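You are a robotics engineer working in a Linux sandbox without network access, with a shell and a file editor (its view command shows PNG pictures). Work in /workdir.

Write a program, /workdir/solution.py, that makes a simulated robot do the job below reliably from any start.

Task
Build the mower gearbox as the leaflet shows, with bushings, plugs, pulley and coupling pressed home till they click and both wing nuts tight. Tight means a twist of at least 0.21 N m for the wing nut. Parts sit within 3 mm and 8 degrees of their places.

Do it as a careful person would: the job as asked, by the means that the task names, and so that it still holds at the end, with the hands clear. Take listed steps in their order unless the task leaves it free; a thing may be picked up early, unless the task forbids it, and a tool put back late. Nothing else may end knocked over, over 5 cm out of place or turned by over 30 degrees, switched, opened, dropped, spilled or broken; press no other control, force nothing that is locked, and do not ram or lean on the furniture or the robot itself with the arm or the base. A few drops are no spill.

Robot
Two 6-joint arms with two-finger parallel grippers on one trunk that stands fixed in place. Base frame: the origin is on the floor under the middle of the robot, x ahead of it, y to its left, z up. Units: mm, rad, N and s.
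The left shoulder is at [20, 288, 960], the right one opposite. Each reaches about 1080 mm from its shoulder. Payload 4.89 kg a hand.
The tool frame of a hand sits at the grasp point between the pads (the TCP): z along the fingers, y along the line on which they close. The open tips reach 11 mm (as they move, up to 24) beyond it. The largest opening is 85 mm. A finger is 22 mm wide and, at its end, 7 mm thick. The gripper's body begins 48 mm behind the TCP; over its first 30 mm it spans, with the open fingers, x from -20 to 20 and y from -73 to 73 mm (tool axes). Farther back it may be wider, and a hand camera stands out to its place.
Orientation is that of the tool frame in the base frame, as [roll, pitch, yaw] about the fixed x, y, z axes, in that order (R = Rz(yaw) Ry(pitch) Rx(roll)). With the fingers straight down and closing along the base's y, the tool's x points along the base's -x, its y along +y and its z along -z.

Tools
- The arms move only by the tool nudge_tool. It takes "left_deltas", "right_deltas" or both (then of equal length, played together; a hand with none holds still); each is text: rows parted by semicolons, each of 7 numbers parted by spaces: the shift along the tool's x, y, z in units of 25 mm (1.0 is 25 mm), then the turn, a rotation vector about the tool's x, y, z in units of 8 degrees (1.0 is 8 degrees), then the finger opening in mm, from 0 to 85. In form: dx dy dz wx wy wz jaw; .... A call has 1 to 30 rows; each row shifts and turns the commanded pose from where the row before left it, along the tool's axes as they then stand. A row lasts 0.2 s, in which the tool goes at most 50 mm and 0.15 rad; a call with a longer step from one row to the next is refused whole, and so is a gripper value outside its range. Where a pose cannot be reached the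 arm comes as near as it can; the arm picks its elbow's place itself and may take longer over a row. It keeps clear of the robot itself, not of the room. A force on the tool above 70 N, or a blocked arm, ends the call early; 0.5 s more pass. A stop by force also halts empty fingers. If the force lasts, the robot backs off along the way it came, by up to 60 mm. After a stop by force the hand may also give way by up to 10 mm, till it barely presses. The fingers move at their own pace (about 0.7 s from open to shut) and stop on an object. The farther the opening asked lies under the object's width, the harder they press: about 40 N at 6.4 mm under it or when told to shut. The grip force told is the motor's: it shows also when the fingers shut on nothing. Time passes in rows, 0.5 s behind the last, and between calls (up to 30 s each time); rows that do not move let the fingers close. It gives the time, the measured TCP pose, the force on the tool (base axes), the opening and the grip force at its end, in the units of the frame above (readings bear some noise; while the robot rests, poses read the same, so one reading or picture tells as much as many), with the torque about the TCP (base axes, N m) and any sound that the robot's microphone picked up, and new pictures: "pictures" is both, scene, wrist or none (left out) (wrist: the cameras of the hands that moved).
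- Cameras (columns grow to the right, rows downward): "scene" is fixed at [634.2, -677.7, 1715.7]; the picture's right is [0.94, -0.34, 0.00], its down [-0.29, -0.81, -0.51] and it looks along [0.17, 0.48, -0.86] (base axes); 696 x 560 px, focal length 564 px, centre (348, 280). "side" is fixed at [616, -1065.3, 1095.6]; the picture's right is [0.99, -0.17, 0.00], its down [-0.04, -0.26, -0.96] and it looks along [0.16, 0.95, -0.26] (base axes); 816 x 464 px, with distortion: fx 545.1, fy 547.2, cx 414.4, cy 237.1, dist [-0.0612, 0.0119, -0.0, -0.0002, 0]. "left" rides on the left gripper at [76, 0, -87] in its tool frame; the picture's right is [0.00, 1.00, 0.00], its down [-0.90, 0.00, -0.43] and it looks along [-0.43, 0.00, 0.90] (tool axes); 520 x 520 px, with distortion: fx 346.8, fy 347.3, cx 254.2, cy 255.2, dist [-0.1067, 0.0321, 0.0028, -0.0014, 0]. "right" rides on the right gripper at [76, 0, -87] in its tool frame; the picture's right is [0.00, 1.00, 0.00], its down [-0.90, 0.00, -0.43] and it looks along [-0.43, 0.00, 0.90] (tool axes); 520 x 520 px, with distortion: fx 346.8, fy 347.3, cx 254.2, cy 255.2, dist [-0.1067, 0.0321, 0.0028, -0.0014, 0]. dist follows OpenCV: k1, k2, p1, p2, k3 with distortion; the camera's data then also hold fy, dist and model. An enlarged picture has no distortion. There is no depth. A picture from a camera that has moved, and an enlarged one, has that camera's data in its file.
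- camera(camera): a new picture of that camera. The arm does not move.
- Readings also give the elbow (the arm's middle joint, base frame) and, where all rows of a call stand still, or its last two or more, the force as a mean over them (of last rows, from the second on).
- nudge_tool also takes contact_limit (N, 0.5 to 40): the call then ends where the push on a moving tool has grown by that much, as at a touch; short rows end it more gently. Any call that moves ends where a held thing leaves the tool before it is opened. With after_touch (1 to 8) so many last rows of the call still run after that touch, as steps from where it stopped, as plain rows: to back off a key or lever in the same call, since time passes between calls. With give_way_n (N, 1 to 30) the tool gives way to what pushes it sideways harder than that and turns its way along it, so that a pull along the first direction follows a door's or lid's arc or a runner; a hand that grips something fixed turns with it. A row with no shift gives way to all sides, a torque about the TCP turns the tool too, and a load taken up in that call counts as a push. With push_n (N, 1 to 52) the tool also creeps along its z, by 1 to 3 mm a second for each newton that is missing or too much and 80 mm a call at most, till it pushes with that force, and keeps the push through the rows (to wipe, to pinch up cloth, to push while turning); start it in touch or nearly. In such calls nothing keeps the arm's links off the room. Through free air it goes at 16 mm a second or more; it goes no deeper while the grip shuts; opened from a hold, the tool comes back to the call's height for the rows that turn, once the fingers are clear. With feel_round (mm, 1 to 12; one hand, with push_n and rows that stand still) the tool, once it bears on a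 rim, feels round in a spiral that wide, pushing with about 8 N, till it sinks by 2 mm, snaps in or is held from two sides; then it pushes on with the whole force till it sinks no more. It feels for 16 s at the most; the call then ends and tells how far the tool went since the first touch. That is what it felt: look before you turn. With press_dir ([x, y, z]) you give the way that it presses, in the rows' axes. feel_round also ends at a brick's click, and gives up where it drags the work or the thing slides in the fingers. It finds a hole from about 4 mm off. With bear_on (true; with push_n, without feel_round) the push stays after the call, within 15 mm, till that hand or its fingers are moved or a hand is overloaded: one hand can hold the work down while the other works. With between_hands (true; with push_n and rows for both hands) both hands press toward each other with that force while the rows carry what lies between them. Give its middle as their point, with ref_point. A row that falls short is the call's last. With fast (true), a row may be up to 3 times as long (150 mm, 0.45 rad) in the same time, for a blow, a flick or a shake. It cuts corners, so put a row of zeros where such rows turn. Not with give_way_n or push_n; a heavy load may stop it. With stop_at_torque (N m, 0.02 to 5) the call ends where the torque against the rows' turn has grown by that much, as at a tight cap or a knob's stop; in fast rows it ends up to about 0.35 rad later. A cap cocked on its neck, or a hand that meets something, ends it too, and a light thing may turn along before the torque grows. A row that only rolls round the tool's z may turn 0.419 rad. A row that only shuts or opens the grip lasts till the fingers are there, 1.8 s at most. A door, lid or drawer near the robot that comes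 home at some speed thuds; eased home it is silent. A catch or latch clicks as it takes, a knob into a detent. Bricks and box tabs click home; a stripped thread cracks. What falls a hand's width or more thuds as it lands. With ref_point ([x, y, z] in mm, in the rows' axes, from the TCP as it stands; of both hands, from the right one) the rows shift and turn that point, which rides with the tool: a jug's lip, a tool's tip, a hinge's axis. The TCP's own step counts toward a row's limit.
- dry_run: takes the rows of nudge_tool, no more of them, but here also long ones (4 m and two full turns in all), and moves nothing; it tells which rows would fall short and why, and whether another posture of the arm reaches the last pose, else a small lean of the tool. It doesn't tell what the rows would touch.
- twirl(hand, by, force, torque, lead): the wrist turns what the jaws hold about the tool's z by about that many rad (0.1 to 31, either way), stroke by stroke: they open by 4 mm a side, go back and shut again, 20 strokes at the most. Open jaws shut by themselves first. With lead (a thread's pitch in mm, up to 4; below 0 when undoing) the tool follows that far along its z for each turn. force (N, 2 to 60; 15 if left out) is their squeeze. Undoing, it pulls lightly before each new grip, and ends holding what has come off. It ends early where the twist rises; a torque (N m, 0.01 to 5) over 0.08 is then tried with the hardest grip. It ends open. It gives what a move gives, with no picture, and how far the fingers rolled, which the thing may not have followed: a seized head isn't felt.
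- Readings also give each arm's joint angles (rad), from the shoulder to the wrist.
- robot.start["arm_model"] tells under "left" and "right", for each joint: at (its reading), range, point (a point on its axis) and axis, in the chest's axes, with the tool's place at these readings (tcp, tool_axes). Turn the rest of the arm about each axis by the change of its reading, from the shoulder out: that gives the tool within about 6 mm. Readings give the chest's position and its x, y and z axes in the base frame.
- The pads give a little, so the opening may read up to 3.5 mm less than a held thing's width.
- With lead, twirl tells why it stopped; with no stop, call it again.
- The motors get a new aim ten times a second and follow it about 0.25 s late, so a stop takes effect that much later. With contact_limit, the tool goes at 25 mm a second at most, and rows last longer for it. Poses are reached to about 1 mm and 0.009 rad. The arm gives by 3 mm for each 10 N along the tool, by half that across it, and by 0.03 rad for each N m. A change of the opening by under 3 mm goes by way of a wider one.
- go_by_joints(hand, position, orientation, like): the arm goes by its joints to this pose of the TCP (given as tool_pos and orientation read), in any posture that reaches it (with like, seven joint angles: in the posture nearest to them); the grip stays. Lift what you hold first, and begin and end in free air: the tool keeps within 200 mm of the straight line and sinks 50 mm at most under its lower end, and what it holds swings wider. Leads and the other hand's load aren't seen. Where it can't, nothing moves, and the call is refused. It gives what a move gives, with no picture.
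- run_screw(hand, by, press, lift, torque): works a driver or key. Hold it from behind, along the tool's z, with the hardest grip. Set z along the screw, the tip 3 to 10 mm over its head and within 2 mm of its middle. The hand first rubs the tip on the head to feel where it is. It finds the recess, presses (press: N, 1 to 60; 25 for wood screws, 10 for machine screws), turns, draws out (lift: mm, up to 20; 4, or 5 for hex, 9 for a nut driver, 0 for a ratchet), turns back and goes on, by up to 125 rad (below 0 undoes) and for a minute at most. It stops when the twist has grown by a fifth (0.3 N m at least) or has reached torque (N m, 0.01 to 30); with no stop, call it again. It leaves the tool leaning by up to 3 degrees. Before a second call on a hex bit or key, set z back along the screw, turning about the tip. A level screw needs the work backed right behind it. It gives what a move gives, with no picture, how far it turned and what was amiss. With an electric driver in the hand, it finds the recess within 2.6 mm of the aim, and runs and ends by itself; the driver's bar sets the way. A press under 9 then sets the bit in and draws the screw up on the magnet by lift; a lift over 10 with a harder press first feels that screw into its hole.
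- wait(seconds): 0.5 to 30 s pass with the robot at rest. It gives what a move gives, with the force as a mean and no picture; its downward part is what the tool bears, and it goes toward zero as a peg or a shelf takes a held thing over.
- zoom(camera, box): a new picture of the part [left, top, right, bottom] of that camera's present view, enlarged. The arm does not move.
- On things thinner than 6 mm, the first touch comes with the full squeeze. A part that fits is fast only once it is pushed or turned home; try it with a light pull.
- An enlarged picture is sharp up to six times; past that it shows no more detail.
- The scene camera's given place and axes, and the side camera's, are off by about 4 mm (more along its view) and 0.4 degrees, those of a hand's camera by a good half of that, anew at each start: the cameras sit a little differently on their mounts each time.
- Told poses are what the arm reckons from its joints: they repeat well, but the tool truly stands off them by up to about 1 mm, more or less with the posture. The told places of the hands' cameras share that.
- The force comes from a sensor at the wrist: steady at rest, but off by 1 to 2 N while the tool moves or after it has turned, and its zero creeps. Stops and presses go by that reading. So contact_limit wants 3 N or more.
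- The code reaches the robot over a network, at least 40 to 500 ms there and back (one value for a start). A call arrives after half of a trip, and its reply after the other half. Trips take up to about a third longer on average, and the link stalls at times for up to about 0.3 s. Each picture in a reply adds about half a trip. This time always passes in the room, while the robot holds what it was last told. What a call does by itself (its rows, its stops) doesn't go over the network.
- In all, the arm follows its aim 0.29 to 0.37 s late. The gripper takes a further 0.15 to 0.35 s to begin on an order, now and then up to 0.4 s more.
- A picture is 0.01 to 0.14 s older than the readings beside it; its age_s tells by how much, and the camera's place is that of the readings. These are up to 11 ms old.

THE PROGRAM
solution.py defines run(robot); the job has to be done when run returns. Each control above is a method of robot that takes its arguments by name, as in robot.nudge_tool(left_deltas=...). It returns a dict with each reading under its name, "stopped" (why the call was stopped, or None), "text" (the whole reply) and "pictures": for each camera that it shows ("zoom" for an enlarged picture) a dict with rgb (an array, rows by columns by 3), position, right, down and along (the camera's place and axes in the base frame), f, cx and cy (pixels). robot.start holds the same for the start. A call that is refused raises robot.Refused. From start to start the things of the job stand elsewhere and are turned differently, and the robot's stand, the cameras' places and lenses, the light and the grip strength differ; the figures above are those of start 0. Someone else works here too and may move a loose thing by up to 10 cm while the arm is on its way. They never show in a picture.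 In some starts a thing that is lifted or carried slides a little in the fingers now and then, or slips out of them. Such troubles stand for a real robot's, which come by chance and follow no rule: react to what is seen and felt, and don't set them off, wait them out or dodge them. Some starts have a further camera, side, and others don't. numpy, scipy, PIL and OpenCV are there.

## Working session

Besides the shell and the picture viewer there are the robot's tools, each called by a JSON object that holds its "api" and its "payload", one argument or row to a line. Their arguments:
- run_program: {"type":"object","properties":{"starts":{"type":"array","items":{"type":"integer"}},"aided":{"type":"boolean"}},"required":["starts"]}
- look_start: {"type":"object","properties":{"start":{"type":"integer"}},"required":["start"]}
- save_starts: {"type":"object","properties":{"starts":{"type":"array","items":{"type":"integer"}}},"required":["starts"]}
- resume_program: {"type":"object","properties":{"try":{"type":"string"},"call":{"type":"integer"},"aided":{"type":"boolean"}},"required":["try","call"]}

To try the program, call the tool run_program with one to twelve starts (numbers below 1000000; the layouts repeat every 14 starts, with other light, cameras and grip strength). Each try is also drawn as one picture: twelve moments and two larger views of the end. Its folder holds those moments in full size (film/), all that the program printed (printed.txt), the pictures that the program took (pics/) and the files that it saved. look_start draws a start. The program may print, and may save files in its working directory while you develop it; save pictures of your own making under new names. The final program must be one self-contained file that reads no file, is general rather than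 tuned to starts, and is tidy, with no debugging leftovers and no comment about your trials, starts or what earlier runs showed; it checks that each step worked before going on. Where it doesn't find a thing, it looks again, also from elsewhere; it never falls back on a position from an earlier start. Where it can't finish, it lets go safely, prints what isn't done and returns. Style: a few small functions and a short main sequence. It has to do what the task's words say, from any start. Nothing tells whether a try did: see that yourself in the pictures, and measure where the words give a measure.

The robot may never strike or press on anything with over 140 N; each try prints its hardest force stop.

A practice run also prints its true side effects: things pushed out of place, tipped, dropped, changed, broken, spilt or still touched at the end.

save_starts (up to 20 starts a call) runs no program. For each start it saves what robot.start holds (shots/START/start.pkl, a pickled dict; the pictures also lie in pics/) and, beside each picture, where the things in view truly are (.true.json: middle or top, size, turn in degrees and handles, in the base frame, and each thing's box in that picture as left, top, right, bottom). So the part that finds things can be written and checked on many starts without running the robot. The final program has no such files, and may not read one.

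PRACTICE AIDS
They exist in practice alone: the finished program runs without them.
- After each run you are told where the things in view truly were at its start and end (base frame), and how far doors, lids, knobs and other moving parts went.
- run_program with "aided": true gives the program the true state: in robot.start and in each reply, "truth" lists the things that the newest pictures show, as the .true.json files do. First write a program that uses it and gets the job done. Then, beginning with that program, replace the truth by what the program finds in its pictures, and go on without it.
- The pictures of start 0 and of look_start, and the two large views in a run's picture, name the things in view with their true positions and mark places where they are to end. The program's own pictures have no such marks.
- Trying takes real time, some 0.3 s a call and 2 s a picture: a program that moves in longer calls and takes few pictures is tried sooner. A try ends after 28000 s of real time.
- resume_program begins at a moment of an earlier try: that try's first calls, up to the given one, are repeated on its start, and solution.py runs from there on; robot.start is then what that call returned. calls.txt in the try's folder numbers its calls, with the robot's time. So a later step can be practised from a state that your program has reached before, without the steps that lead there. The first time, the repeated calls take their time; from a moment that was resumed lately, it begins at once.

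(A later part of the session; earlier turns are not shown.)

```bash
cd /workdir/dev/src; cat 20_vision.py 25_fallen.py
```

```text
# ---------------------------------------------------------------- pictures

def slopes(image):
    return np.array([cv2.Sobel(image, -1, dx, 1 - dx, scale=0.125) for dx in (1, 0)])


def doubled(normals):
    """Directions at twice their angle, so that opposite ones are the same."""
    x, y = normals.T
    return np.c_[x * x - y * y, 2 * x * y]


class View:
    """A pinhole picture with its camera's pose, its edges and its colours."""

    def __init__(self, picture, pose, white=None):
        self.rgb, self.f = picture["rgb"], picture["f"]
        self.lens = np.array([[self.f, 0, picture["cx"]], [0, self.f, picture["cy"]], [0, 0, 1]])
        self.place(pose)
        self.soft = cv2.GaussianBlur(np.sqrt(self.rgb.astype(np.float32) / 255), (0, 0), 0.8)
        self.free = np.zeros(self.rgb.shape[:2], np.float32)
        self.free[3:-3, 3:-3] = 1
        self.white = self.table_colour() if white is None else white
        self.maps = {}

    def place(self, pose):
        self.pose, self.eye, self.matrix = pose, pose[:3, 3], self.lens @ inv(pose)[:3]

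    def table_colour(self):
        pixels = self.rgb[::4, ::4].reshape(-1, 3).astype(np.float32)
        light = pixels.min(1)
        return np.median(pixels[light >= np.percentile(light, 50)], axis=0)

    def project(self, points, moves=None):
        """The points' pixels; with moves, a row of pixels for each point."""
        seen = np.moveaxis(points @ self.matrix[:, :3].T + self.matrix[:, 3], -1, 0)
        if moves is not None:
            seen = np.float32(seen)[:, :, None] + np.float32(self.matrix[:, :3] @ moves.T)[:, None]
        depth = np.maximum(seen[2], 1)
        return np.stack([seen[0] / depth, seen[1] / depth], -1)

    def grain(self, point):
        """The mm that a pixel spans at this point."""
        return (point - self.eye) @ self.pose[:3, 2] / self.f

    def normals(self, points, tangents):
        way = unit(self.project(points + 0.05 * tangents) - self.project(points))
        return np.c_[way[:, 1], -way[:, 0]]

    def blot(self, points):
        """Marks the picture as of no use where these points' hull shows."""
        cv2.fillConvexPoly(self.free, cv2.convexHull(np.clip(self.project(points), -9e3, 9e3).astype(np.int32)), 0)

    def read(self, image, pixels):
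        pixels = np.asarray(pixels, np.float32)
        flat = pixels.reshape(len(pixels), -1, 2)
        return cv2.remap(image, flat, None, cv2.INTER_LINEAR).reshape(pixels.shape[:-1] + image.shape[2:])

    def edge_map(self, blur):
        """The edges' directions as doubled angles, so that clutter and flats both average to nothing."""
        if blur not in self.maps:
            gx, gy = slopes(cv2.GaussianBlur(self.soft, (0, 0), blur / 2))
            xx, xy, yy = (cv2.GaussianBlur((a * b).sum(2), (0, 0), blur / 2) for a, b in ((gx, gx), (gx, gy), (gy, gy)))
            total = xx + yy
            total = 0.75 * total + 0.25 * cv2.dilate(total, np.ones((2 * blur + 3,) * 2)) + (FAINT / np.sqrt(blur)) ** 2
            self.maps[blur] = np.dstack([xx - yy, 2 * xy]) * (self.free / total)[..., None]
        return self.maps[blur]

    def paint_map(self, paint):
        """From 0 to 1, how much each pixel looks like this paint."""
        if "hsv" not in self.maps:
            self.maps["hsv"] = cv2.cvtColor(self.soft ** 2 * np.float32(255 / self.white), cv2.COLOR_RGB2HSV)
        if paint not in self.maps:
            hue, strength, light = cv2.split(self.maps["hsv"])
            hues, strengths, lights = PAINTS[paint]
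            match = np.interp(strength, strengths, (0, 1, 1, 0)) * np.interp(light, lights, (0, 1, 1, 0))
            if hues:
                match *= np.interp((hue - hues[0]) % 360 + hues[0], hues, (0, 1, 1, 0))
            self.maps[paint] = match.astype(np.float32) * self.free
        return self.maps[paint]

    def paint_share(self, points, paints, moves=np.zeros((1, 3))):
        """For each move, the share of the points that show their paint."""
        pixels = self.project(points, moves)
        return sum(self.read(self.paint_map(p), pixels[paints == p]).sum(0) for p in set(paints)) / len(points)

    def outline(self, thing, others=(), most=2000):
        """The points and directions, in its own frame, of the thing's edges that face the camera."""
        shape, eye = thing.shape, carried(inv(thing.pose), self.eye)
        points, tangents = (np.vstack(pair) for pair in zip((shape.edges, shape.tangents), shape.contours(eye)))
        keep = np.flatnonzero(np.abs((tangents * unit(eye - points)).sum(1)) < 0.95)
        keep = keep[spread(len(keep), most)]
        points, tangents = points[keep], tangents[keep]
        keep = ~shape.hides(points, eye)
        for other in others:
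            keep[keep] = ~other.hides(carried(thing.pose, points[keep]), self.eye)
        return points[keep], tangents[keep]

    def edges_of(self, thing, others, most):
        """The outline's points in the base frame, and their normals in the picture."""
        points, tangents = self.outline(thing, others, most)
        points = carried(thing.pose, points)
        return points, self.normals(points, tangents @ thing.pose[:3, :3].T)

    def patches(self, thing, others=(), most=200):
        """A few visible points of the thing's skin, and their paints."""
        some = np.flatnonzero(thing.shape.paints != "paper")
        some = some[spread(len(some), most)]
        points, paints = carried(thing.pose, thing.shape.skin[some]), thing.shape.paints[some]
        keep = np.ones(len(points), bool)
        for other in (thing, *others):
            keep[keep] = ~other.hides(points[keep], self.eye)
        return points[keep], paints[keep]

    def painted(self, thing, others=()):
        """The share of what shows of the thing that has its paint."""
        points, paints = self.patches(thing, others)
        if not len(points):
            return 0.0
        return self.paint_share(points, paints)[0] / max(self.read(self.free, self.project(points)).mean(), 0.1)


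FAINT = 0.012
ANY = (-1, 0, 9, 10)
PAINTS = {  # where hue, strength and lightness (against the table) begin, are full, and end
    "red": ((-30, -15, 10, 18), (0.25, 0.5, 9, 10), ANY),
    "copper": ((5, 15, 35, 48), (0.15, 0.4, 9, 10), ANY),
    "wood": ((10, 20, 36, 45), (0.15, 0.3, 9, 10), ANY),
    "brass": ((28, 38, 60, 75), (0.1, 0.3, 9, 10), ANY),
    "yellow": ((30, 40, 58, 70), (0.3, 0.55, 9, 10), ANY),
    "green": ((90, 120, 170, 190), (0.1, 0.3, 9, 10), ANY),
    "blue": ((185, 200, 230, 250), (0.2, 0.45, 9, 10), ANY),
    "black": (None, ANY, (-1, 0, 0.45, 0.7)),
    "slate": (None, (-1, 0, 0.35, 0.5), (-1, 0, 0.65, 0.85)),
    "grey": (None, (-1, 0, 0.2, 0.35), (0.15, 0.3, 9, 10)),
    "steel": (None, (-1, 0, 0.5, 0.8), (0.05, 0.2, 9, 10)),
    "cream": (None, (-1, 0, 0.25, 0.4), (0.25, 0.5, 9, 10)),
}


def spread(count, most):
    """The indices of at most so many out of count, drawn evenly."""
    return np.unique((np.arange(most) * 0.618034 % 1 * count).astype(int)) if count > most else np.arange(count)


def rarity(normals):
    """Weights for edge points such that a few that run their own way count as much as many that run alike."""
    bins = np.round(np.arctan2(normals[:, 1], normals[:, 0]) * 4 / np.pi).astype(int) % 4
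    weights = 1 / (np.bincount(bins)[bins] + 0.08 * len(bins))
    return weights / weights.sum()


def scan(view, thing, moves, step, others=()):
    """Scores the thing at each of these moves, which lie a step apart. A few points weed out most of them."""
    points, normals = view.edges_of(thing, others, 220)
    patches, paints = view.patches(thing, others, 60)
    if len(points) < 12 or not len(patches):
        return np.zeros(len(moves))
    ways, shares = np.float32(doubled(normals)), np.cumsum(rarity(normals))
    edges = view.edge_map(int(np.clip(np.round(0.8 * step / view.grain(thing.middle)), 1, 6)))

    def rate(moves, few):
        some, spots = np.searchsorted(shares, (np.arange(2 * few) + 0.5) / (2 * few)), spread(len(patches), few)
        pixels = view.project(points[some], moves)
        shown = np.maximum(view.read(view.free, pixels[::3]).mean(0), 0.7)
        edge = (view.read(edges, pixels) @ ways[some, :, None]).mean(0)[:, 0]
        return blend(edge / shown, view.paint_share(patches[spots], paints[spots], moves) / shown)

    score = np.zeros(len(moves))
    likely = np.argsort(-rate(moves, 10))[:len(moves) // 30 + 200] if len(moves) > 500 else slice(None)
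    score[likely] = rate(moves[likely], 80)
    return score


def blend(edge, paint):
    return edge * (0.35 + 0.65 * np.minimum(paint / 0.8, 1))


def grid(reach, step, axes=np.eye(3)[:2]):
    """Moves along two axes, as rows and columns."""
    a, b = (np.arange(-n, n + 1) * step for n in np.ceil(np.broadcast_to(reach, 2) / step))
    return a[:, None, None] * axes[0] + b[:, None] * axes[1]


def peaks(score, apart, least):
    """The grid places of the score's local maxima, best first."""
    tops = np.argwhere((score >= cv2.dilate(score, np.ones((2 * apart + 1,) * 2))) & (score > least))
    return sorted(map(tuple, tops), key=lambda top: -score[top])


def edge_pulls(view, pose, outline, reach):
    """For the outline's points: where they are, how far off (mm) the nearest edge lies in the picture,
    along which way, and how much that edge counts."""
    points = carried(pose, outline[0])
    pixels = view.project(points)
    normals = view.normals(points, outline[1] @ pose[:3, :3].T)
    grain = view.grain(points)
    span = max(reach / np.median(grain), 1.5)
    offsets = np.linspace(-1, 1, 25) * (span + 1)
    line = pixels[:, None] + offsets[:, None] * normals[:, None]
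    ways = np.stack([normals, normals[:, ::-1] * (1, -1)])[:, :, None]
    across, beside = (((view.read(view.soft, line + 0.7 * way) - view.read(view.soft, line - 0.7 * way)) ** 2).sum(2)
                      for way in ways)
    slope = np.sqrt(across)
    before, top, after = slope[:, :-2], slope[:, 1:-1], slope[:, 2:]
    at = offsets[1:-1] + (before - after) / np.minimum(before - 2 * top + after, -1e-9) / 2 * (offsets[1] - offsets[0])
    clear = (np.maximum(across - 2 * beside, 0) / (across + beside + (1.4 * FAINT) ** 2))[:, 1:-1]
    weight = (top >= before) & (top > after) & (view.read(view.free, line)[:, 1:-1] > 0.99)
    weight = weight * clear * np.exp(-2 * np.minimum(np.abs(at) / span, 3) ** 2)
    best = (np.arange(len(points)), (weight * top ** 0.3).argmax(1))
    pull = normals @ view.matrix[:2, :3] - (normals * pixels).sum(1)[:, None] * view.matrix[2, :3]
    return points, np.where(weight[best] > 0, at[best], 0) * grain, pull / view.f, weight[best]


def twist_rows(points, pulls, about):
    """How the pulled distances change with a move (mm) and a spin (degrees) about a point."""
    return np.c_[pulls, np.radians(np.cross(points - about, pulls))]


STANDING = np.diag([5, 5, 0.15, 0.02, 0.02, 10])


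def fit(views, thing, slack=STANDING, reach=2.0, others=()):
    """Lays the thing's edges on the pictures'. The columns of slack are the moves and spins about its middle
    that it may well be off by. Returns the thing so placed, with its score in the two views that show it best."""
    outlines = {view: view.outline(thing, others, 1200) for view in views}
    outlines = {view: outline for view, outline in outlines.items() if len(outline[0]) >= 12}
    if not outlines:
        return Thing(thing.kind, thing.pose, 0.0)
    about, pose, amounts = thing.middle, thing.pose, np.zeros(slack.shape[1])
    grain = views[0].grain(about)
    for span in np.geomspace(reach, min(reach, 0.3 + 1.2 * abs(grain)), 7):
        edges = [edge_pulls(view, pose, outline, span) for view, outline in outlines.items()]
        points, off, pulls, weight = map(np.concatenate, zip(*edges))
        weight = weight / (0.35 + grain) ** 2
        rows = twist_rows(points, pulls, about) @ slack
        amounts += np.linalg.solve(rows.T * weight @ rows + np.eye(len(amounts)), rows.T * weight @ off - amounts)
        pose = thing.moved(*np.split(slack @ amounts, 2)).pose
    found, scores = Thing(thing.kind, pose), [0.0] * (len(views) - len(outlines))
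    rows = twist_rows(points, pulls, found.middle)
    found.firmness = rows.T * weight @ rows
    for (view, outline), (points, _, _, weight) in zip(outlines.items(), edges):
        shares = rarity(view.normals(points, outline[1] @ pose[:3, :3].T))
        shown = max(view.read(view.free, view.project(points)) @ shares, 0.25 if thing.shape.size > 50 else 0.5)
        scores.append(blend(weight @ shares / shown, view.painted(found, others)).item())
    found.score = np.mean(sorted(scores)[-2:])
    return found


LOOSE = np.diag([5, 5, 5, 0.5, 0.5, 2])


def rolls(thing):
    """The thing, and if it has teeth, each way in which they may stand."""
    count = {"gear": 30, "pinion": 6, "output": 6, "coupling": 6}.get(thing.kind, 1)
    return [thing.moved(spin=thing.pose[:3, 2] * thing.shape.symmetry * (k - count // 2) / count) for k in range(count)]


def candidates(view, thing, reach, step, swing, others=(), least=0.0):
    """The best matches for the thing shifted within reach and turned within swing, best first."""
    count = max(1, round(np.radians(swing) * thing.span / step))
    turns = [thing.moved(spin=UP * yaw) for yaw in (np.arange(count) - (count - 1) / 2) * 2 * swing / count]
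    moves = grid(reach, step)
    scores = np.stack([scan(view, t, moves.reshape(-1, 3), step, others).reshape(moves.shape[:2]) for t in turns])
    best, which = scores.max(0), scores.argmax(0)
    return [turns[which[top]].moved(moves[top], score=best[top]) for top in peaks(best, 3, least)]


def locate(view, thing, reach, swing=0, slack=STANDING, others=()):
    """Finds the thing again within so many mm and degrees of where it is thought to be."""
    step = max(view.grain(thing.middle), reach / 15, thing.span / 45, 0.5)
    best = candidates(view, thing, reach, step, swing, others, -1)[0]
    return fit([view], best, slack, 1 + step, others)


def detect(view, thing, reach, step, most, known=()):
    """Things of this kind and stance, turned any way, within reach of this one's place.
    What would lie behind or within a known thing is passed over."""
    guesses = candidates(view, thing, reach, step, thing.period / 2, least=0.1)
    in_sight = (guess for guess in guesses[:6 * most] if not any(guess.behind(other, view.eye) for other in known))
    swing = thing.period / 2 if thing.period <= 90 else np.degrees(1.5 * step / thing.span)
    return [locate(view, guess, 1.5 * step, swing, others=guess.neighbours(known)) for guess in itertools.islice(in_sight, most)]


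def adjust_mount(shots, things):
    """From views of things at rest, each with the index of its thing, works out how the camera truly sits.
    Returns that correction, and the things as they stand in this arm's reckoning."""
    mount = np.eye(4)
    play = np.diag(np.square([0.2, 0.2, 0.2, 0.1, 0.1, 0.1]))
    prior = np.diag(1 / np.square([2.5, 2.5, 2.5, 0.25, 0.25, 0.25] + [9, 9, 0.6, 0.04, 0.04, 9] * len(things)))
    told, total = [view.pose for view, _ in shots], np.zeros(len(prior))
    for reach in (9, 2, 1):
        left, right = prior.copy(), -prior @ total
        for (view, k), pose in zip(shots, told):
            view.place(pose @ mount)
            thing = things[k]
            seen = locate(view, thing, reach, 0, LOOSE) if reach > 2 else fit([view], thing, LOOSE, reach)
            if seen.score < 0.25:
                continue
            axes, rows = view.pose[:3, :3], np.zeros((6, len(prior)))
            rows[:3, :3] = rows[3:, 3:6] = -axes
            rows[:3, 3:6] = np.radians(np.cross(thing.middle - view.eye, axes.T)).T
            rows[:, 6 + 6 * k:12 + 6 * k] = np.eye(6)
            weighted = rows.T @ seen.firmness @ inv(np.eye(6) + play @ seen.firmness)
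            left += weighted @ rows
            right += weighted @ np.r_[seen.middle - thing.middle, turn_between(thing.pose, seen.pose)]
        change = np.linalg.solve(left, right)
        total += change
        mount = shift(*total[:3]) @ turn(*total[3:6])
        things = [t.moved(c[:3], c[3:]) for t, c in zip(things, change[6:].reshape(-1, 6))]
    return mount, things



# ---------------------------------------------------------------- things that lie any way

SECTORS = 8


def sector(normals):
    return np.arctan2(normals[:, 1], normals[:, 0]) * SECTORS / np.pi


def sharp_edges(view, paints):
    """The pixels and normals of the edges by these paints that are too sharp for shadows."""
    steep = slopes(view.soft)
    steep = np.take_along_axis(steep, norm(steep, axis=0).argmax(2)[None, ..., None], 3)[..., 0]
    fine = norm(norm(slopes(view.soft - cv2.GaussianBlur(view.soft, (0, 0), 2.5)), axis=0), axis=2)
    least = 0.004 + 2 * np.median(fine)
    thin = cv2.Canny(*np.int16(1e4 * steep), 1e4 * least, 1.6e4 * least, L2gradient=True)
    painted = cv2.dilate(np.max([view.paint_map(paint) for paint in paints], axis=0), np.ones((9, 9)))
    rows, columns = np.nonzero((thin > 0) & (fine > least) & (painted > 0.4) & (cv2.erode(view.free, np.ones((7, 7))) > 0))
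    return np.c_[columns, rows], unit(steep[:, rows, columns].T)


class Strays:
    """The edges in a view that no known thing accounts for and that a part of this kind could."""

    def __init__(self, view, kind, known, place):
        self.view, self.grain = view, view.grain(place)
        grain, marks = self.grain, [np.full((1, 4), 1e4)]
        for thing in known:
            if view.read(view.free, view.project(thing.points()[::7])).any():
                marks += self.marks(thing, thing.neighbours(known, 0))
        pixels, normals = sharp_edges(view, set(SHAPES[kind].paints))
        stray = cKDTree(np.vstack(marks)).query(np.c_[grain * pixels, 3 * doubled(normals)])[0] > 3.2
        blank = np.ones((SECTORS, *view.free.shape), np.uint8)
        for k in range(SECTORS):
            columns, rows = pixels[stray & (np.abs(wrapped(sector(normals) - k, SECTORS)) < 0.9)].T
            blank[k, rows, columns] = 0
        self.gaps = np.minimum([grain * cv2.distanceTransform(sheet, cv2.DIST_L2, 3) for sheet in blank], 200).astype(np.float32)
        self.maps = {}

    def marks(self, thing, others):
        """The places and directions of the edges that a known thing accounts for. Print on it is blotted out."""
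        view = self.view
        thing = fit([view], thing, LOOSE, 5, others)
        for sheet in (solid for solid in thing.shape.solids if solid.paint == "paper"):
            view.blot(carried(thing.pose, sheet.foot))
        outlines = [view.edges_of(rolled, others, 4000) for rolled in rolls(thing)]
        return [np.c_[self.grain * view.project(points), 3 * doubled(normals)] for points, normals in outlines]

    def crowding(self, points, shape):
        """From 0 to 1, whether there are enough stray edges round each point for the shape to lie there."""
        width = int(1.5 * shape.size / self.grain)
        length = cv2.boxFilter(np.float32(self.gaps.min(0) == 0), -1, (width, width), normalize=False) * self.grain
        close = self.gaps.min(0) < 3 + 0.45 * shape.radius
        return self.view.read(np.float32(np.tanh(length / shape.size / 5) * close), self.view.project(points))

    def rater(self, thing, step, others):
        """A function that tells for some moves, from so many points, how well the thing's edges meet stray ones."""
        if step not in self.maps:
            near = np.exp(-(self.gaps / (0.6 * step + 0.4)) ** 2)
            self.maps[step] = np.vstack(near - 0.5 * near.mean(0)).astype(np.float32) / 0.875
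        points, normals = self.view.edges_of(thing, others, 220)
        if len(points) < 12:
            return lambda moves, count: np.zeros(len(moves))
        shares, height = np.cumsum(rarity(normals)), len(self.view.free)
        sheets = np.round(sector(normals)) % SECTORS * height

        def rate(moves, count):
            some = np.searchsorted(shares, (np.arange(count) + 0.5) / count)
            pixels = self.view.project(points[some], moves)
            pixels[..., 1] = np.clip(pixels[..., 1], 0, height - 1) + sheets[some, None]
            return self.view.read(self.maps[step], pixels).mean(0)

        return rate


def attitudes(shape, apart=13):
    """Turns, about so many degrees apart, that show the shape in every way that it can lie."""
    top = 90 if shape.two_way else 180
    turns = np.arange(0, 180, 1.2 * apart) if shape.symmetry == 180 else [0]
    return [turn(z=yaw) @ turn(y=tip) @ turn(z=roll - yaw) for tip in np.linspace(0, top, round(top / apart) + 1)
            for yaw in np.linspace(0, 360, max(1, round(360 * np.sin(np.radians(tip)) / apart)), endpoint=False) for roll in turns]


def best_move(strays, thing, moves, step, others=()):
    """The thing at that move at which it meets the stray edges of all views best."""
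    raters = [stray.rater(thing, step, others) for stray in strays]
    for count, keep in ((8, 400), (30, 40), (120, 1)):
        if len(moves) > keep:
            scores = np.mean([rate(moves, count) for rate in raters], axis=0)
            moves = moves[np.argsort(-scores)[:keep]]
    return thing.moved(moves[0], score=scores.max())


def best_of(things):
    return max(things, key=lambda thing: thing.score)


CUBE = np.array(list(itertools.product((0, -1, 1, -2, 2), repeat=3)))


def climb(strays, thing, step, others=()):
    """Moves and turns the thing step by step as long as it meets the stray edges better."""
    shape = thing.shape
    spins = np.diag(np.degrees(1.5 * step / np.array([shape.size, shape.size, shape.radius])))[:3 if shape.symmetry else 2]
    thing = best_of(best_move(strays, rolled, step * CUBE, step, others) for rolled in rolls(thing))
    for _ in range(8):
        turned = best_of(best_move(strays, thing.moved(spin=thing.pose[:3, :3] @ spin), step * CUBE, step, others)
                         for spin in (*spins, *-spins))
        if turned.score <= thing.score:
            break
        thing = turned
    return thing


def unlike(things, most):
    """The best few things that differ from each other in place or attitude."""
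    def alike(a, b):
        x, _, z = (a.pose[:3, :3] * b.pose[:3, :3]).sum(0)
        return norm(a.middle - b.middle) < a.shape.size / 2 and z > 0.96 and (a.shape.symmetry != 180 or abs(x) > 0.96)

    chosen = []
    for thing in sorted(things, key=lambda thing: -thing.score):
        if len(chosen) < most and not any(alike(thing, other) for other in chosen):
            chosen.append(thing)
    return chosen


def any_way(strays, kind, place, reach):
    """A few guesses at a part that lies round the place, tilted and turned any way and maybe on other things."""
    shape = SHAPES[kind]
    step = max(shape.size / 12, 1.6)
    moves = grid(reach, step).reshape(-1, 3) + np.arange(0, 100, step)[:, None, None] * UP
    votes = np.mean([stray.crowding(place + moves.swapaxes(0, 1), shape).T for stray in strays], axis=0).ravel()
    moves = moves.reshape(-1, 3)[np.argsort(-votes)[:min((votes > 0.4).sum(), 20000)]]
    if len(moves) < 2:
        return []
    centred = shift(z=-shape.height / 2)
    guesses = [best_move(strays, Thing(kind, shift(*place) @ attitude @ centred), moves, step) for attitude in attitudes(shape)]
    for most, finer in ((8, 1.5), (4, 2.5), (3, 4)):
        guesses = [climb(strays, guess, max(step / finer, 0.8)) for guess in unlike(guesses, most)]
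    return guesses


def best_match(strays, guesses, known):
    """The guess that, fitted to all the views, explains the most without lying within the table or a known thing."""
    views, weighed = [stray.view for stray in strays], []
    for guess in guesses:
        others = guess.neighbours(known, 0)
        thing = fit(views, guess, np.diag([1.5, 1.5, 1.5, 3, 3, 3]), 2.0, others)
        points = thing.points() + 2.5 * UP
        buried = np.any([points[:, 2] < TABLE] + [o.shape.filled(carried(inv(o.pose), points)) for o in others], axis=0)
        thing.parts = thing.score, best_move(strays, thing, 0.5 * CUBE, 1.0, others).score, buried.mean()  # dev
        thing.score = (thing.score + best_move(strays, thing, 0.5 * CUBE, 1.0, others).score) / 2 - buried.mean()
        weighed.append(((thing.score - 0.25) * sum(len(view.outline(thing, others)[0]) for view in views), thing))
    DEV["weighed"] = weighed  # dev
    return max(weighed, key=lambda pair: pair[0])[1]


def polish(strays, thing, known):
    """Fits the thing anew from poses all round its own, as shiny parts show many edges side by side."""
    jolts = np.diag([2.5, 2.5, 2.5] + [np.degrees(4 / thing.shape.size)] * 3)
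    for _ in range(2):
        jolted = [thing.moved(jolt[:3], jolt[3:]) for jolt in (*jolts, *-jolts)]
        thing = best_match(strays, jolted + rolls(thing), known)
    thing = thing.moved(UP * max(0, TABLE - thing.points()[:, 2].min()))
    thing.sure = True
    return thing
```

```bash
cd /workdir; ls runs | tail -40; cat dev/ed.py dev/inject.py; cat dev/view.py
```

```text
030_start103
030_start104
030_start105
030_start106
030_start107
030_start108
030_start109
030_start110
030_start111
031_start14
032_start0
032_start14
033_start200
033_start201
033_start202
033_start203
033_start204
033_start205
033_start206
033_start207
033_start208
033_start209
034_start300
034_start301
034_start302
034_start303
034_start304
034_start305
034_start306
034_start307
035_start400
035_start401
035_start402
035_start403
035_start404
035_start405
035_start406
035_start407
035_start408
035_start409
def sub(p,a,b,n=1):
    s=open(p).read(); assert s.count(a)>=1,(p,a); open(p,'w').write(s.replace(a,b) if n==0 else s.replace(a,b,n))
def between(p,a,b,new):
    s=open(p).read(); i=s.index(a); j=s.index(b,i) if b else len(s); open(p,'w').write(s[:i]+new+s[j:])
H='src/00_head.py'; V='src/20_vision.py'; F='src/25_fallen.py'; A='src/30_arm.py'; B='src/40_bench.py'; P='src/50_plan.py'; W='src/60_work.py'; S='src/10_shapes.py'; D='src/90_dev.py'


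# ---- practice only: let go of the load somewhere on the way, to exercise the recovery
RNG = np.random.default_rng(int(abs(time.time() * 1000) % 1e9) + __import__("os").getpid())
plain_send, plain_install, RATE = Arm.send, install, 0.3


def dropping_send(self, rows, **options):
    if self.held and DEV.get("drop") and len(rows) > 8 and not options:
        DEV["drop"] = False
        k = int(len(rows) * RNG.uniform(0.1, 0.85))
        say("DROP", self.held.kind, k, len(rows))
        rows = [list(r) for r in rows[:k + 3]] + [[0] * 7 for _ in range(7)]
        for r in rows[k:k + 5]: r[6] = min(85, self.width + 14)
        held, self.held = self.held, None
        plain_send(self, rows)
        self.held = held
        return plain_send(self, [[0] * 7])
    return plain_send(self, rows, **options)


def install(bench, step):
    DEV["drop"] = RNG.random() < RATE * {"bushing": 0.5}.get(step.kind, 1)
    if DEV["drop"]: DEV["drops"] = DEV.get("drops", []) + [step.kind]
    plain_install(bench, step)


Arm.send = dropping_send
# view.py RUN tag|a-b [cols] [size]: overlays of logged fits
import sys,glob
from data import *
def rundir(r): return glob.glob(f'/workdir/runs/{r}*')[0]
def getview(r,n):
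    d=pickle.load(open(f'{rundir(r)}/v%03d.pkl'%n,'rb'))
    v=View(dict(rgb=cv2.imdecode(d['png'],1),f=d['f'],cx=d['lens'][0,2],cy=d['lens'][1,2]),d['T'],d['white']); v.d=d; v.n=n
    f=hand_boxes(d['width'],d['width'],.5)[:8]; f[:,0,0]=0
    for c in corners(f): v.blot(carried(d['tool'],c))
    v.fixed=[Thing(*t) for t in d['fixed']]; v.loose=[Thing(*t) for t in d['loose']]
    return v
def shown(r):
    out=[]
    try:
        f=open(rundir(r)+'/shown.pkl','rb')
        while 1: out.append(pickle.load(f))
    except (EOFError,FileNotFoundError): return out
if __name__=='__main__':
    r,sel=sys.argv[1:3]; S=shown(r)
    if sel[0].isdigit():
        ns=[n for p in sel.split(',') for n in (range(int(p.split('-')[0]),int(p.split('-')[-1])+1))]
    else: ns=sorted({s[1] for s in S if s[0]==sel})
    ims=[];lab=[]
    for n in ns:
        v=getview(r,n); im=v.rgb.copy(); l=f'{n}'
        for s,col in zip([s for s in S if s[1]==n],((255,0,255),(0,255,255),(0,255,0))):
            t=Thing(s[2],s[3]); l+=f' {s[0]} {s[4]:.2f}'
            if len(sys.argv)>5: continue
            for u in v.project(carried(t.pose,v.outline(t,[o for o in t.neighbours(v.fixed,0) if norm(o.middle-t.middle)>3 or o.kind!=t.kind] if s[0]!='held' else ())[0])):
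                if abs(u).max()<2000: cv2.circle(im,(int(u[0]*8),int(u[1]*8)),9,col,-1,cv2.LINE_AA,3)
        im[v.free==0]=im[v.free==0]//2+40
        ims.append(im[::-1,::-1].copy()); lab.append(l)
    mont(ims,int(sys.argv[3]) if len(sys.argv)>3 else 4,'/workdir/pics/m.png',int(sys.argv[4]) if len(sys.argv)>4 else 400,lab)
```

```bash
cd /workdir/runs; for s in 400 404 409 401; do echo == $s; grep -A60 -m1 "STEP nut" 035_start$s/log.txt | grep -E "stroke|STEP|inspect|stop|again" | cut -c1-130 | head -24; done
```

```text
== 400
1089 STEP nut 
1118 inspect nut(789.4 -50.7 814.0 y-55 t0 s0.04) [0.0 -0.0 -1.5] v154
1125 inspect nut(789.4 -50.7 812.9 y-52 t0 s0.03) [-0.0 0.0 -2.6] v155
1131 inspect nut(789.4 -50.7 817.3 y-78 t0 s0.05) [0.0 -0.0 1.8] v156
1131 again the nut is not on its seat 
   stop: stopped in row 3 (right hand): it sank and bears again, or is held from two sides; the commanded pose is now the measured
1233 inspect nut(789.4 -50.7 814.2 y117 t0 s0.09) [-0.0 -0.0 -1.3] v167
1238 inspect nut(789.4 -50.7 815.0 y-146 t0 s0.10) [0.0 0.0 -0.5] v168
1243 inspect nut(789.3 -50.7 813.2 y-145 t0 s0.13) [-0.1 0.0 -2.3] v169
1243 again the nut is not on its seat 
1347 inspect nut(789.4 -50.6 820.9 y50 t0 s0.55) [-0.0 0.1 5.4] v180
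1358 stroke 179.8 twist 0.08 [4.8 9.1 -1.1] 
1371 stroke 179.6 twist 0.06 [4.7 9.1 1.1] 
1384 stroke 180.1 twist 0.03 [2.9 6.3 -0.8] 
1398 stroke 179.6 twist 0.06 [2.1 7.3 0.2] 
1410 stroke 179.9 twist 0.06 [1.6 6.8 -0.2] 
1424 stroke 180.0 twist 0.04 [1.2 7.4 -0.2] 
1437 stroke 180.3 twist 0.05 [1.4 8.1 0.1] 
1450 stroke 180.1 twist 0.06 [0.2 8.1 1.4] 
1463 stroke 179.9 twist 0.05 [3.6 10.0 0.0] 
1476 stroke 179.8 twist 0.09 [4.2 10.1 1.4] 
== 404
 818 STEP nut 
 952 inspect nut(789.0 -50.7 822.3 y90 t0 s0.72) [0.1 0.0 6.8] v141
 964 stroke 180.0 twist 0.04 [-4.5 -2.3 1.4] 
 977 stroke 180.2 twist 0.05 [-4.1 -1.2 2.0] 
 989 stroke 180.2 twist 0.06 [-2.0 2.2 1.3] 
1002 stroke 180.2 twist 0.03 [-4.6 -1.2 1.7] 
1014 stroke 180.0 twist 0.04 [-3.6 -6.4 1.4] 
1027 stroke 180.4 twist 0.04 [-4.8 -1.7 3.1] 
1039 stroke 180.2 twist 0.04 [-4.2 -5.0 1.2] 
1051 stroke 180.2 twist 0.05 [-5.1 -1.8 1.9] 
1063 stroke 180.1 twist 0.05 [-2.5 1.7 1.7] 
1076 stroke 180.0 twist 0.04 [-3.5 -1.7 -0.3] 
1088 stroke 180.0 twist 0.05 [-1.4 0.1 1.8] 
1100 stroke 179.9 twist 0.06 [-3.1 -4.0 1.9] 
1116 stroke 58.7 twist 0.42 [1.1 1.6 1.1] 
1120 inspect nut(789.1 -50.8 815.7 y53 t0 s0.68) [0.1 -0.1 0.2] v142
1120 STEP nut 
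1149 inspect nut(869.4 -50.7 821.6 y-0 t0 s0.79) [0.0 0.1 6.1] v147
1164 stroke 180.3 twist 0.02 [2.3 1.4 1.5] 
1177 stroke 180.3 twist 0.06 [3.7 1.5 1.0] 
1189 stroke 180.2 twist 0.03 [0.0 0.9 0.1] 
1201 stroke 180.1 twist 0.02 [6.0 0.8 0.4] 
1214 stroke 180.1 twist 0.03 [3.5 -0.4 1.9] 
== 409
1034 STEP nut 
1062 inspect nut(789.7 -50.4 821.9 y15 t0 s0.75) [0.0 -0.2 6.4] v151
1099 stroke 145.2 twist 0.26 [0.9 -0.6 1.2] 
1126 stroke 164.0 twist 0.30 [4.4 2.0 0.7] 
1154 stroke 191.9 twist 0.33 [0.6 0.0 1.2] 
1181 stroke 167.3 twist 0.32 [3.5 1.9 1.2] 
1210 stroke 173.9 twist 0.34 [-0.2 0.1 1.1] 
1238 stroke 190.4 twist 0.34 [-0.2 -0.2 0.9] 
1266 stroke 174.2 twist 0.33 [-0.1 -0.1 1.2] 
1293 stroke 178.8 twist 0.34 [-0.1 -0.3 1.3] 
1320 stroke 177.4 twist 0.35 [3.1 2.0 0.4] 
1348 stroke 184.0 twist 0.36 [-0.4 -0.5 0.6] 
1376 stroke 177.9 twist 0.34 [0.4 0.1 0.6] 
1403 stroke 177.2 twist 0.33 [2.4 1.8 0.5] 
1423 stroke 100.4 twist 0.46 [0.3 -0.8 0.0] 
1426 inspect nut(789.8 -50.3 816.3 y-6 t0 s0.60) [0.1 0.1 0.8] v152
1426 STEP nut 
   stop: stopped in row 3 (right hand): it sank and bears again, or is held from two sides; the commanded pose is now the measured
1545 inspect nut(870.2 -50.2 822.3 y135 t0 s0.70) [0.1 0.0 6.8] v164
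1560 stroke 180.3 twist 0.30 [-1.2 1.8 2.1] 
1574 stroke 180.4 twist 0.32 [1.3 -2.8 2.5] 
1587 stroke 179.9 twist 0.30 [4.4 -2.0 1.1] 
1601 stroke 179.6 twist 0.33 [3.6 0.2 2.7] 
1615 stroke 180.2 twist 0.31 [0.6 -0.3 1.9] 
== 401
1000 STEP nut 
1024 inspect nut(790.9 -50.2 821.8 y-45 t0 s0.75) [0.1 0.1 6.3] v147
1045 stroke 179.7 twist -0.09 [-0.6 2.7 6.4] 
1058 stroke 179.7 twist -0.05 [-1.0 1.7 5.7] 
1070 stroke 179.5 twist -0.04 [-0.2 0.3 5.9] 
1083 stroke 180.0 twist -0.06 [-0.9 -0.6 5.9] 
1096 stroke 180.1 twist -0.04 [-0.4 2.4 6.0] 
1108 stroke 179.7 twist -0.04 [-0.2 1.0 6.6] 
1122 stroke 180.0 twist -0.05 [-1.1 1.0 5.4] 
1135 stroke 179.7 twist -0.02 [-0.4 0.0 5.3] 
1147 stroke 179.7 twist 0.00 [0.8 -1.9 4.9] 
1161 stroke 179.6 twist -0.07 [-1.2 -0.1 5.6] 
1175 stroke 179.8 twist -0.02 [-5.2 -1.4 3.4] 
1188 stroke 179.9 twist -0.03 [-0.3 0.7 4.4] 
1202 stroke 180.0 twist 0.01 [0.2 0.6 5.0] 
1218 stroke 180.0 twist -0.03 [-0.4 0.5 3.7] 
1232 stroke 179.5 twist -0.05 [-2.4 -3.3 5.9] 
1247 stroke 179.8 twist -0.03 [0.9 1.6 3.3] 
1262 stroke 179.4 twist -0.03 [1.0 -0.3 -2.3] 
1278 stroke 61.5 twist 0.03 [0.7 4.3 -9.1] 
1289 stroke 179.9 twist -0.09 [1.8 -1.9 5.0] 
1301 stroke 180.3 twist -0.05 [-4.2 -3.4 4.5] 
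1314 stroke 179.8 twist -0.07 [0.4 -0.6 5.5] 
1326 stroke 180.0 twist -0.10 [0.5 -0.3 5.3] 
```

```bash
cd /workdir/runs; for s in 407 409; do echo == $s; grep -B28 -m1 "does not go in" 035_start$s/log.txt | cut -c1-170; done; ls 035_start400
```

```text
== 407
1842 align frame 0.45 [0.0 0.6 0.0] move [-0.8 0.2 -2.6] [-0.2 0.9 -0.1] v201
1846 sunk 28.6 [-0.7 0.2 -1.8] 
1848 sunk 28.4 [0.2 -0.2 -2.3] 
1849 sunk 28.4 [-0.2 -0.2 -1.6] 
1850 sunk 28.4 [-0.6 0.2 -0.9] 
   stop: stopped in row 3 (left hand): it sank and bears again, or is held from two sides; the commanded pose is now the measured one [813.91 -48.06 867.82] w 21.9
    heard: pop
1855 sunk 28.4 [-0.5 -0.1 -1.3] 
1857 held steady 0.10 [-0.7 0.7 0.0] tilt 0.0 slid 0.11 [-0.4 0.9 -0.6] tilt 0.6 v202
1857 align frame 0.37 [0.1 0.3 0.0] move [-0.7 -1.4 -3.7] [0.0 -0.0 -0.0] v202
1859 held steady 0.11 [-0.6 1.9 -0.1] tilt 0.0 slid 0.11 [-0.5 1.8 0.2] tilt 0.0 v203
1859 align frame 0.45 [0.0 0.6 0.0] move [0.3 0.2 -3.6] [0.0 -0.0 -0.0] v203
1861 held steady 0.10 [-0.8 2.0 0.1] tilt 0.0 slid 0.10 [-0.6 1.7 2.2] tilt 0.0 v204
1861 align frame 0.38 [-0.1 -0.8 0.0] move [0.1 -1.1 -2.6] [0.0 -0.0 -0.0] v204
    heard: snap
1866 sunk 28.6 [-0.6 0.2 -2.3] 
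1867 sunk 28.6 [-0.1 0.3 -2.1] 
1868 sunk 28.6 [-0.4 -0.8 -1.4] 
1870 sunk 28.6 [-0.6 0.1 -1.4] 
   stop: stopped in row 3 (left hand): it sank and bears again, or is held from two sides; the commanded pose is now the measured one [811.71 -52.12 867.92] w 21.9
1875 sunk 28.5 [-1.0 0.7 -0.8] 
1876 held steady 0.09 [-0.1 0.0 -0.1] tilt 0.3 slid 0.09 [0.2 0.5 4.3] tilt 1.9 v205
1876 align frame 0.37 [0.1 -0.7 0.0] move [0.9 1.0 -3.8] [0.0 0.0 0.0] v205
1879 held steady 0.08 [-0.1 -0.1 -0.0] tilt 0.5 slid 0.10 [-0.1 1.4 -0.6] tilt 1.9 v206
1879 align frame 0.41 [-0.0 -0.7 0.0] move [0.1 0.1 -3.4] [-0.1 0.4 0.0] v206
1881 held steady 0.09 [-0.3 -0.2 -0.1] tilt 0.5 slid 0.08 [-0.1 -0.3 0.9] tilt 0.6 v207
1881 align frame 0.36 [0.0 0.5 0.0] move [-0.5 1.3 -2.3] [0.5 0.3 0.0] v207
1886 sunk 28.7 [-0.1 0.2 -2.5] 
1886 again the cover does not go in 
== 409
 408 align frame 0.01 [0.0 -0.0 0.0] move [-0.0 -0.8 -3.7] [-1.5 0.2 0.0] v54
 411 held steady 0.56 [-0.0 -0.0 -0.3] tilt 0.0 slid 0.56 [0.0 -0.4 -0.3] tilt 2.0 v55
 411 align frame 0.02 [-0.1 0.2 -0.0] move [-0.2 0.6 -1.7] [-0.0 -0.0 0.0] v55
 414 sunk 18.8 [-0.1 0.8 0.7] 
 416 sunk 18.7 [0.4 0.4 0.2] 
 417 sunk 18.7 [-0.2 1.8 0.7] 
 419 sunk 18.6 [-0.1 1.0 0.7] 
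   stop: stopped in row 3 (left hand): it sank and bears again, or is held from two sides; the commanded pose is now the measured one [829.29 -11.59 798.05] w 23.2
 431 sunk 16.3 [0.1 -0.3 0.5] 
 432 held steady 0.54 [-0.0 -0.1 -0.3] tilt 1.8 slid 0.54 [-0.0 -0.1 -0.3] tilt 1.9 v56
 432 align frame 0.02 [-0.0 0.1 -0.0] move [-0.0 -3.2 -3.1] [1.8 -0.2 -0.0] v56
 435 held steady 0.53 [-0.0 0.1 -0.3] tilt 0.0 slid 0.53 [-0.0 0.2 -0.3] tilt 0.9 v57
 435 align frame 0.02 [-0.0 0.2 -0.0] move [-0.0 -0.2 -3.8] [-0.0 0.0 0.0] v57
 437 held steady 0.55 [0.0 -0.0 -0.2] tilt 0.7 slid 0.55 [0.0 -0.0 -0.2] tilt 0.7 v58
 437 align frame 0.02 [-0.2 0.2 -0.0] move [-0.0 -0.2 -2.0] [-0.7 -0.3 0.0] v58
 440 sunk 18.9 [0.3 0.0 1.6] 
 442 sunk 18.8 [-0.4 0.1 0.8] 
 443 sunk 18.8 [0.2 0.0 0.6] 
 445 sunk 18.9 [-0.8 0.3 0.7] 
   stop: stopped in row 3 (left hand): it sank and bears again, or is held from two sides; the commanded pose is now the measured one [827.59 -11.79 798.44] w 23.2
 456 sunk 17.2 [-0.1 -0.9 1.3] 
 457 held steady 0.54 [-0.0 0.1 -0.2] tilt 1.9 slid 0.55 [-0.0 0.1 -0.2] tilt 1.9 v59
 457 align frame 0.02 [-0.3 0.1 -0.0] move [0.7 -3.0 -3.2] [1.4 1.3 -0.0] v59
 459 held steady 0.55 [0.0 -0.1 -0.2] tilt 0.7 slid 0.55 [0.0 -0.1 -0.2] tilt 0.7 v60
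 459 align frame 0.02 [-0.0 0.2 -0.0] move [0.4 -0.3 -3.5] [0.3 0.6 0.0] v60
 462 held steady 0.57 [0.0 -0.1 -0.1] tilt 0.7 slid 0.57 [-0.0 -0.0 -0.1] tilt 0.7 v61
 462 align frame 0.03 [-0.1 0.2 -0.0] move [-0.8 0.2 -2.8] [0.1 -0.7 0.0] v61
 465 sunk 18.5 [-0.3 0.3 0.1] 
 465 again the bushing does not go in 
calls.txt
film
film.png
log.txt
pics
printed.txt
shown.pkl
solution.py
v001.pkl
v002.pkl
v003.pkl
v004.pkl
v005.pkl
v006.pkl
v007.pkl
v008.pkl
v009.pkl
v010.pkl
v011.pkl
v012.pkl
v013.pkl
v014.pkl
v015.pkl
v016.pkl
v017.pkl
v018.pkl
v019.pkl
v020.pkl
v021.pkl
v022.pkl
v023.pkl
v024.pkl
v025.pkl
v026.pkl
v027.pkl
v028.pkl
v029.pkl
v030.pkl
v031.pkl
v032.pkl
v033.pkl
v034.pkl
v035.pkl
v036.pkl
v037.pkl
v038.pkl
v039.pkl
v040.pkl
v041.pkl
v042.pkl
v043.pkl
v044.pkl
v045.pkl
v046.pkl
v047.pkl
v048.pkl
v049.pkl
v050.pkl
v051.pkl
v052.pkl
v053.pkl
v054.pkl
v055.pkl
v056.pkl
v057.pkl
v058.pkl
v059.pkl
v060.pkl
v061.pkl
v062.pkl
v063.pkl
v064.pkl
v065.pkl
v066.pkl
v067.pkl
v068.pkl
v069.pkl
v070.pkl
v071.pkl
v072.pkl
v073.pkl
v074.pkl
v075.pkl
v076.pkl
v077.pkl
v078.pkl
v079.pkl
v080.pkl
v081.pkl
v082.pkl
v083.pkl
v084.pkl
v085.pkl
v086.pkl
v087.pkl
v088.pkl
v089.pkl
v090.pkl
v091.pkl
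v092.pkl
v093.pkl
v094.pkl
v095.pkl
v096.pkl
v097.pkl
v098.pkl
v099.pkl
v100.pkl
v101.pkl
v102.pkl
v103.pkl
v104.pkl
v105.pkl
v106.pkl
v107.pkl
v108.pkl
v109.pkl
v110.pkl
v111.pkl
v112.pkl
v113.pkl
v114.pkl
v115.pkl
v116.pkl
v117.pkl
v118.pkl
v119.pkl
v120.pkl
v121.pkl
v122.pkl
v123.pkl
v124.pkl
v125.pkl
v126.pkl
v127.pkl
v128.pkl
v129.pkl
v130.pkl
v131.pkl
v132.pkl
v133.pkl
v134.pkl
v135.pkl
v136.pkl
v137.pkl
v138.pkl
v139.pkl
v140.pkl
v141.pkl
v142.pkl
v143.pkl
v144.pkl
v145.pkl
v146.pkl
v147.pkl
v148.pkl
v149.pkl
v150.pkl
v151.pkl
v152.pkl
v153.pkl
v154.pkl
v155.pkl
v156.pkl
v157.pkl
v158.pkl
v159.pkl
v160.pkl
v161.pkl
v162.pkl
v163.pkl
v164.pkl
v165.pkl
v166.pkl
v167.pkl
v168.pkl
v169.pkl
v170.pkl
v171.pkl
v172.pkl
v173.pkl
v174.pkl
v175.pkl
v176.pkl
v177.pkl
v178.pkl
v179.pkl
v180.pkl
v181.pkl
v182.pkl
v183.pkl
v184.pkl
v185.pkl
v186.pkl
v187.pkl
v188.pkl
v189.pkl
v190.pkl
v191.pkl
v192.pkl
v193.pkl
v194.pkl
v195.pkl
v196.pkl
v197.pkl
v198.pkl
v199.pkl
v200.pkl
v201.pkl
v202.pkl
v203.pkl
v204.pkl
v205.pkl
v206.pkl
v207.pkl
v208.pkl
v209.pkl
v210.pkl
v211.pkl
v212.pkl
v213.pkl
v214.pkl
v215.pkl
v216.pkl
v217.pkl
v218.pkl
v219.pkl
v220.pkl
v221.pkl
```

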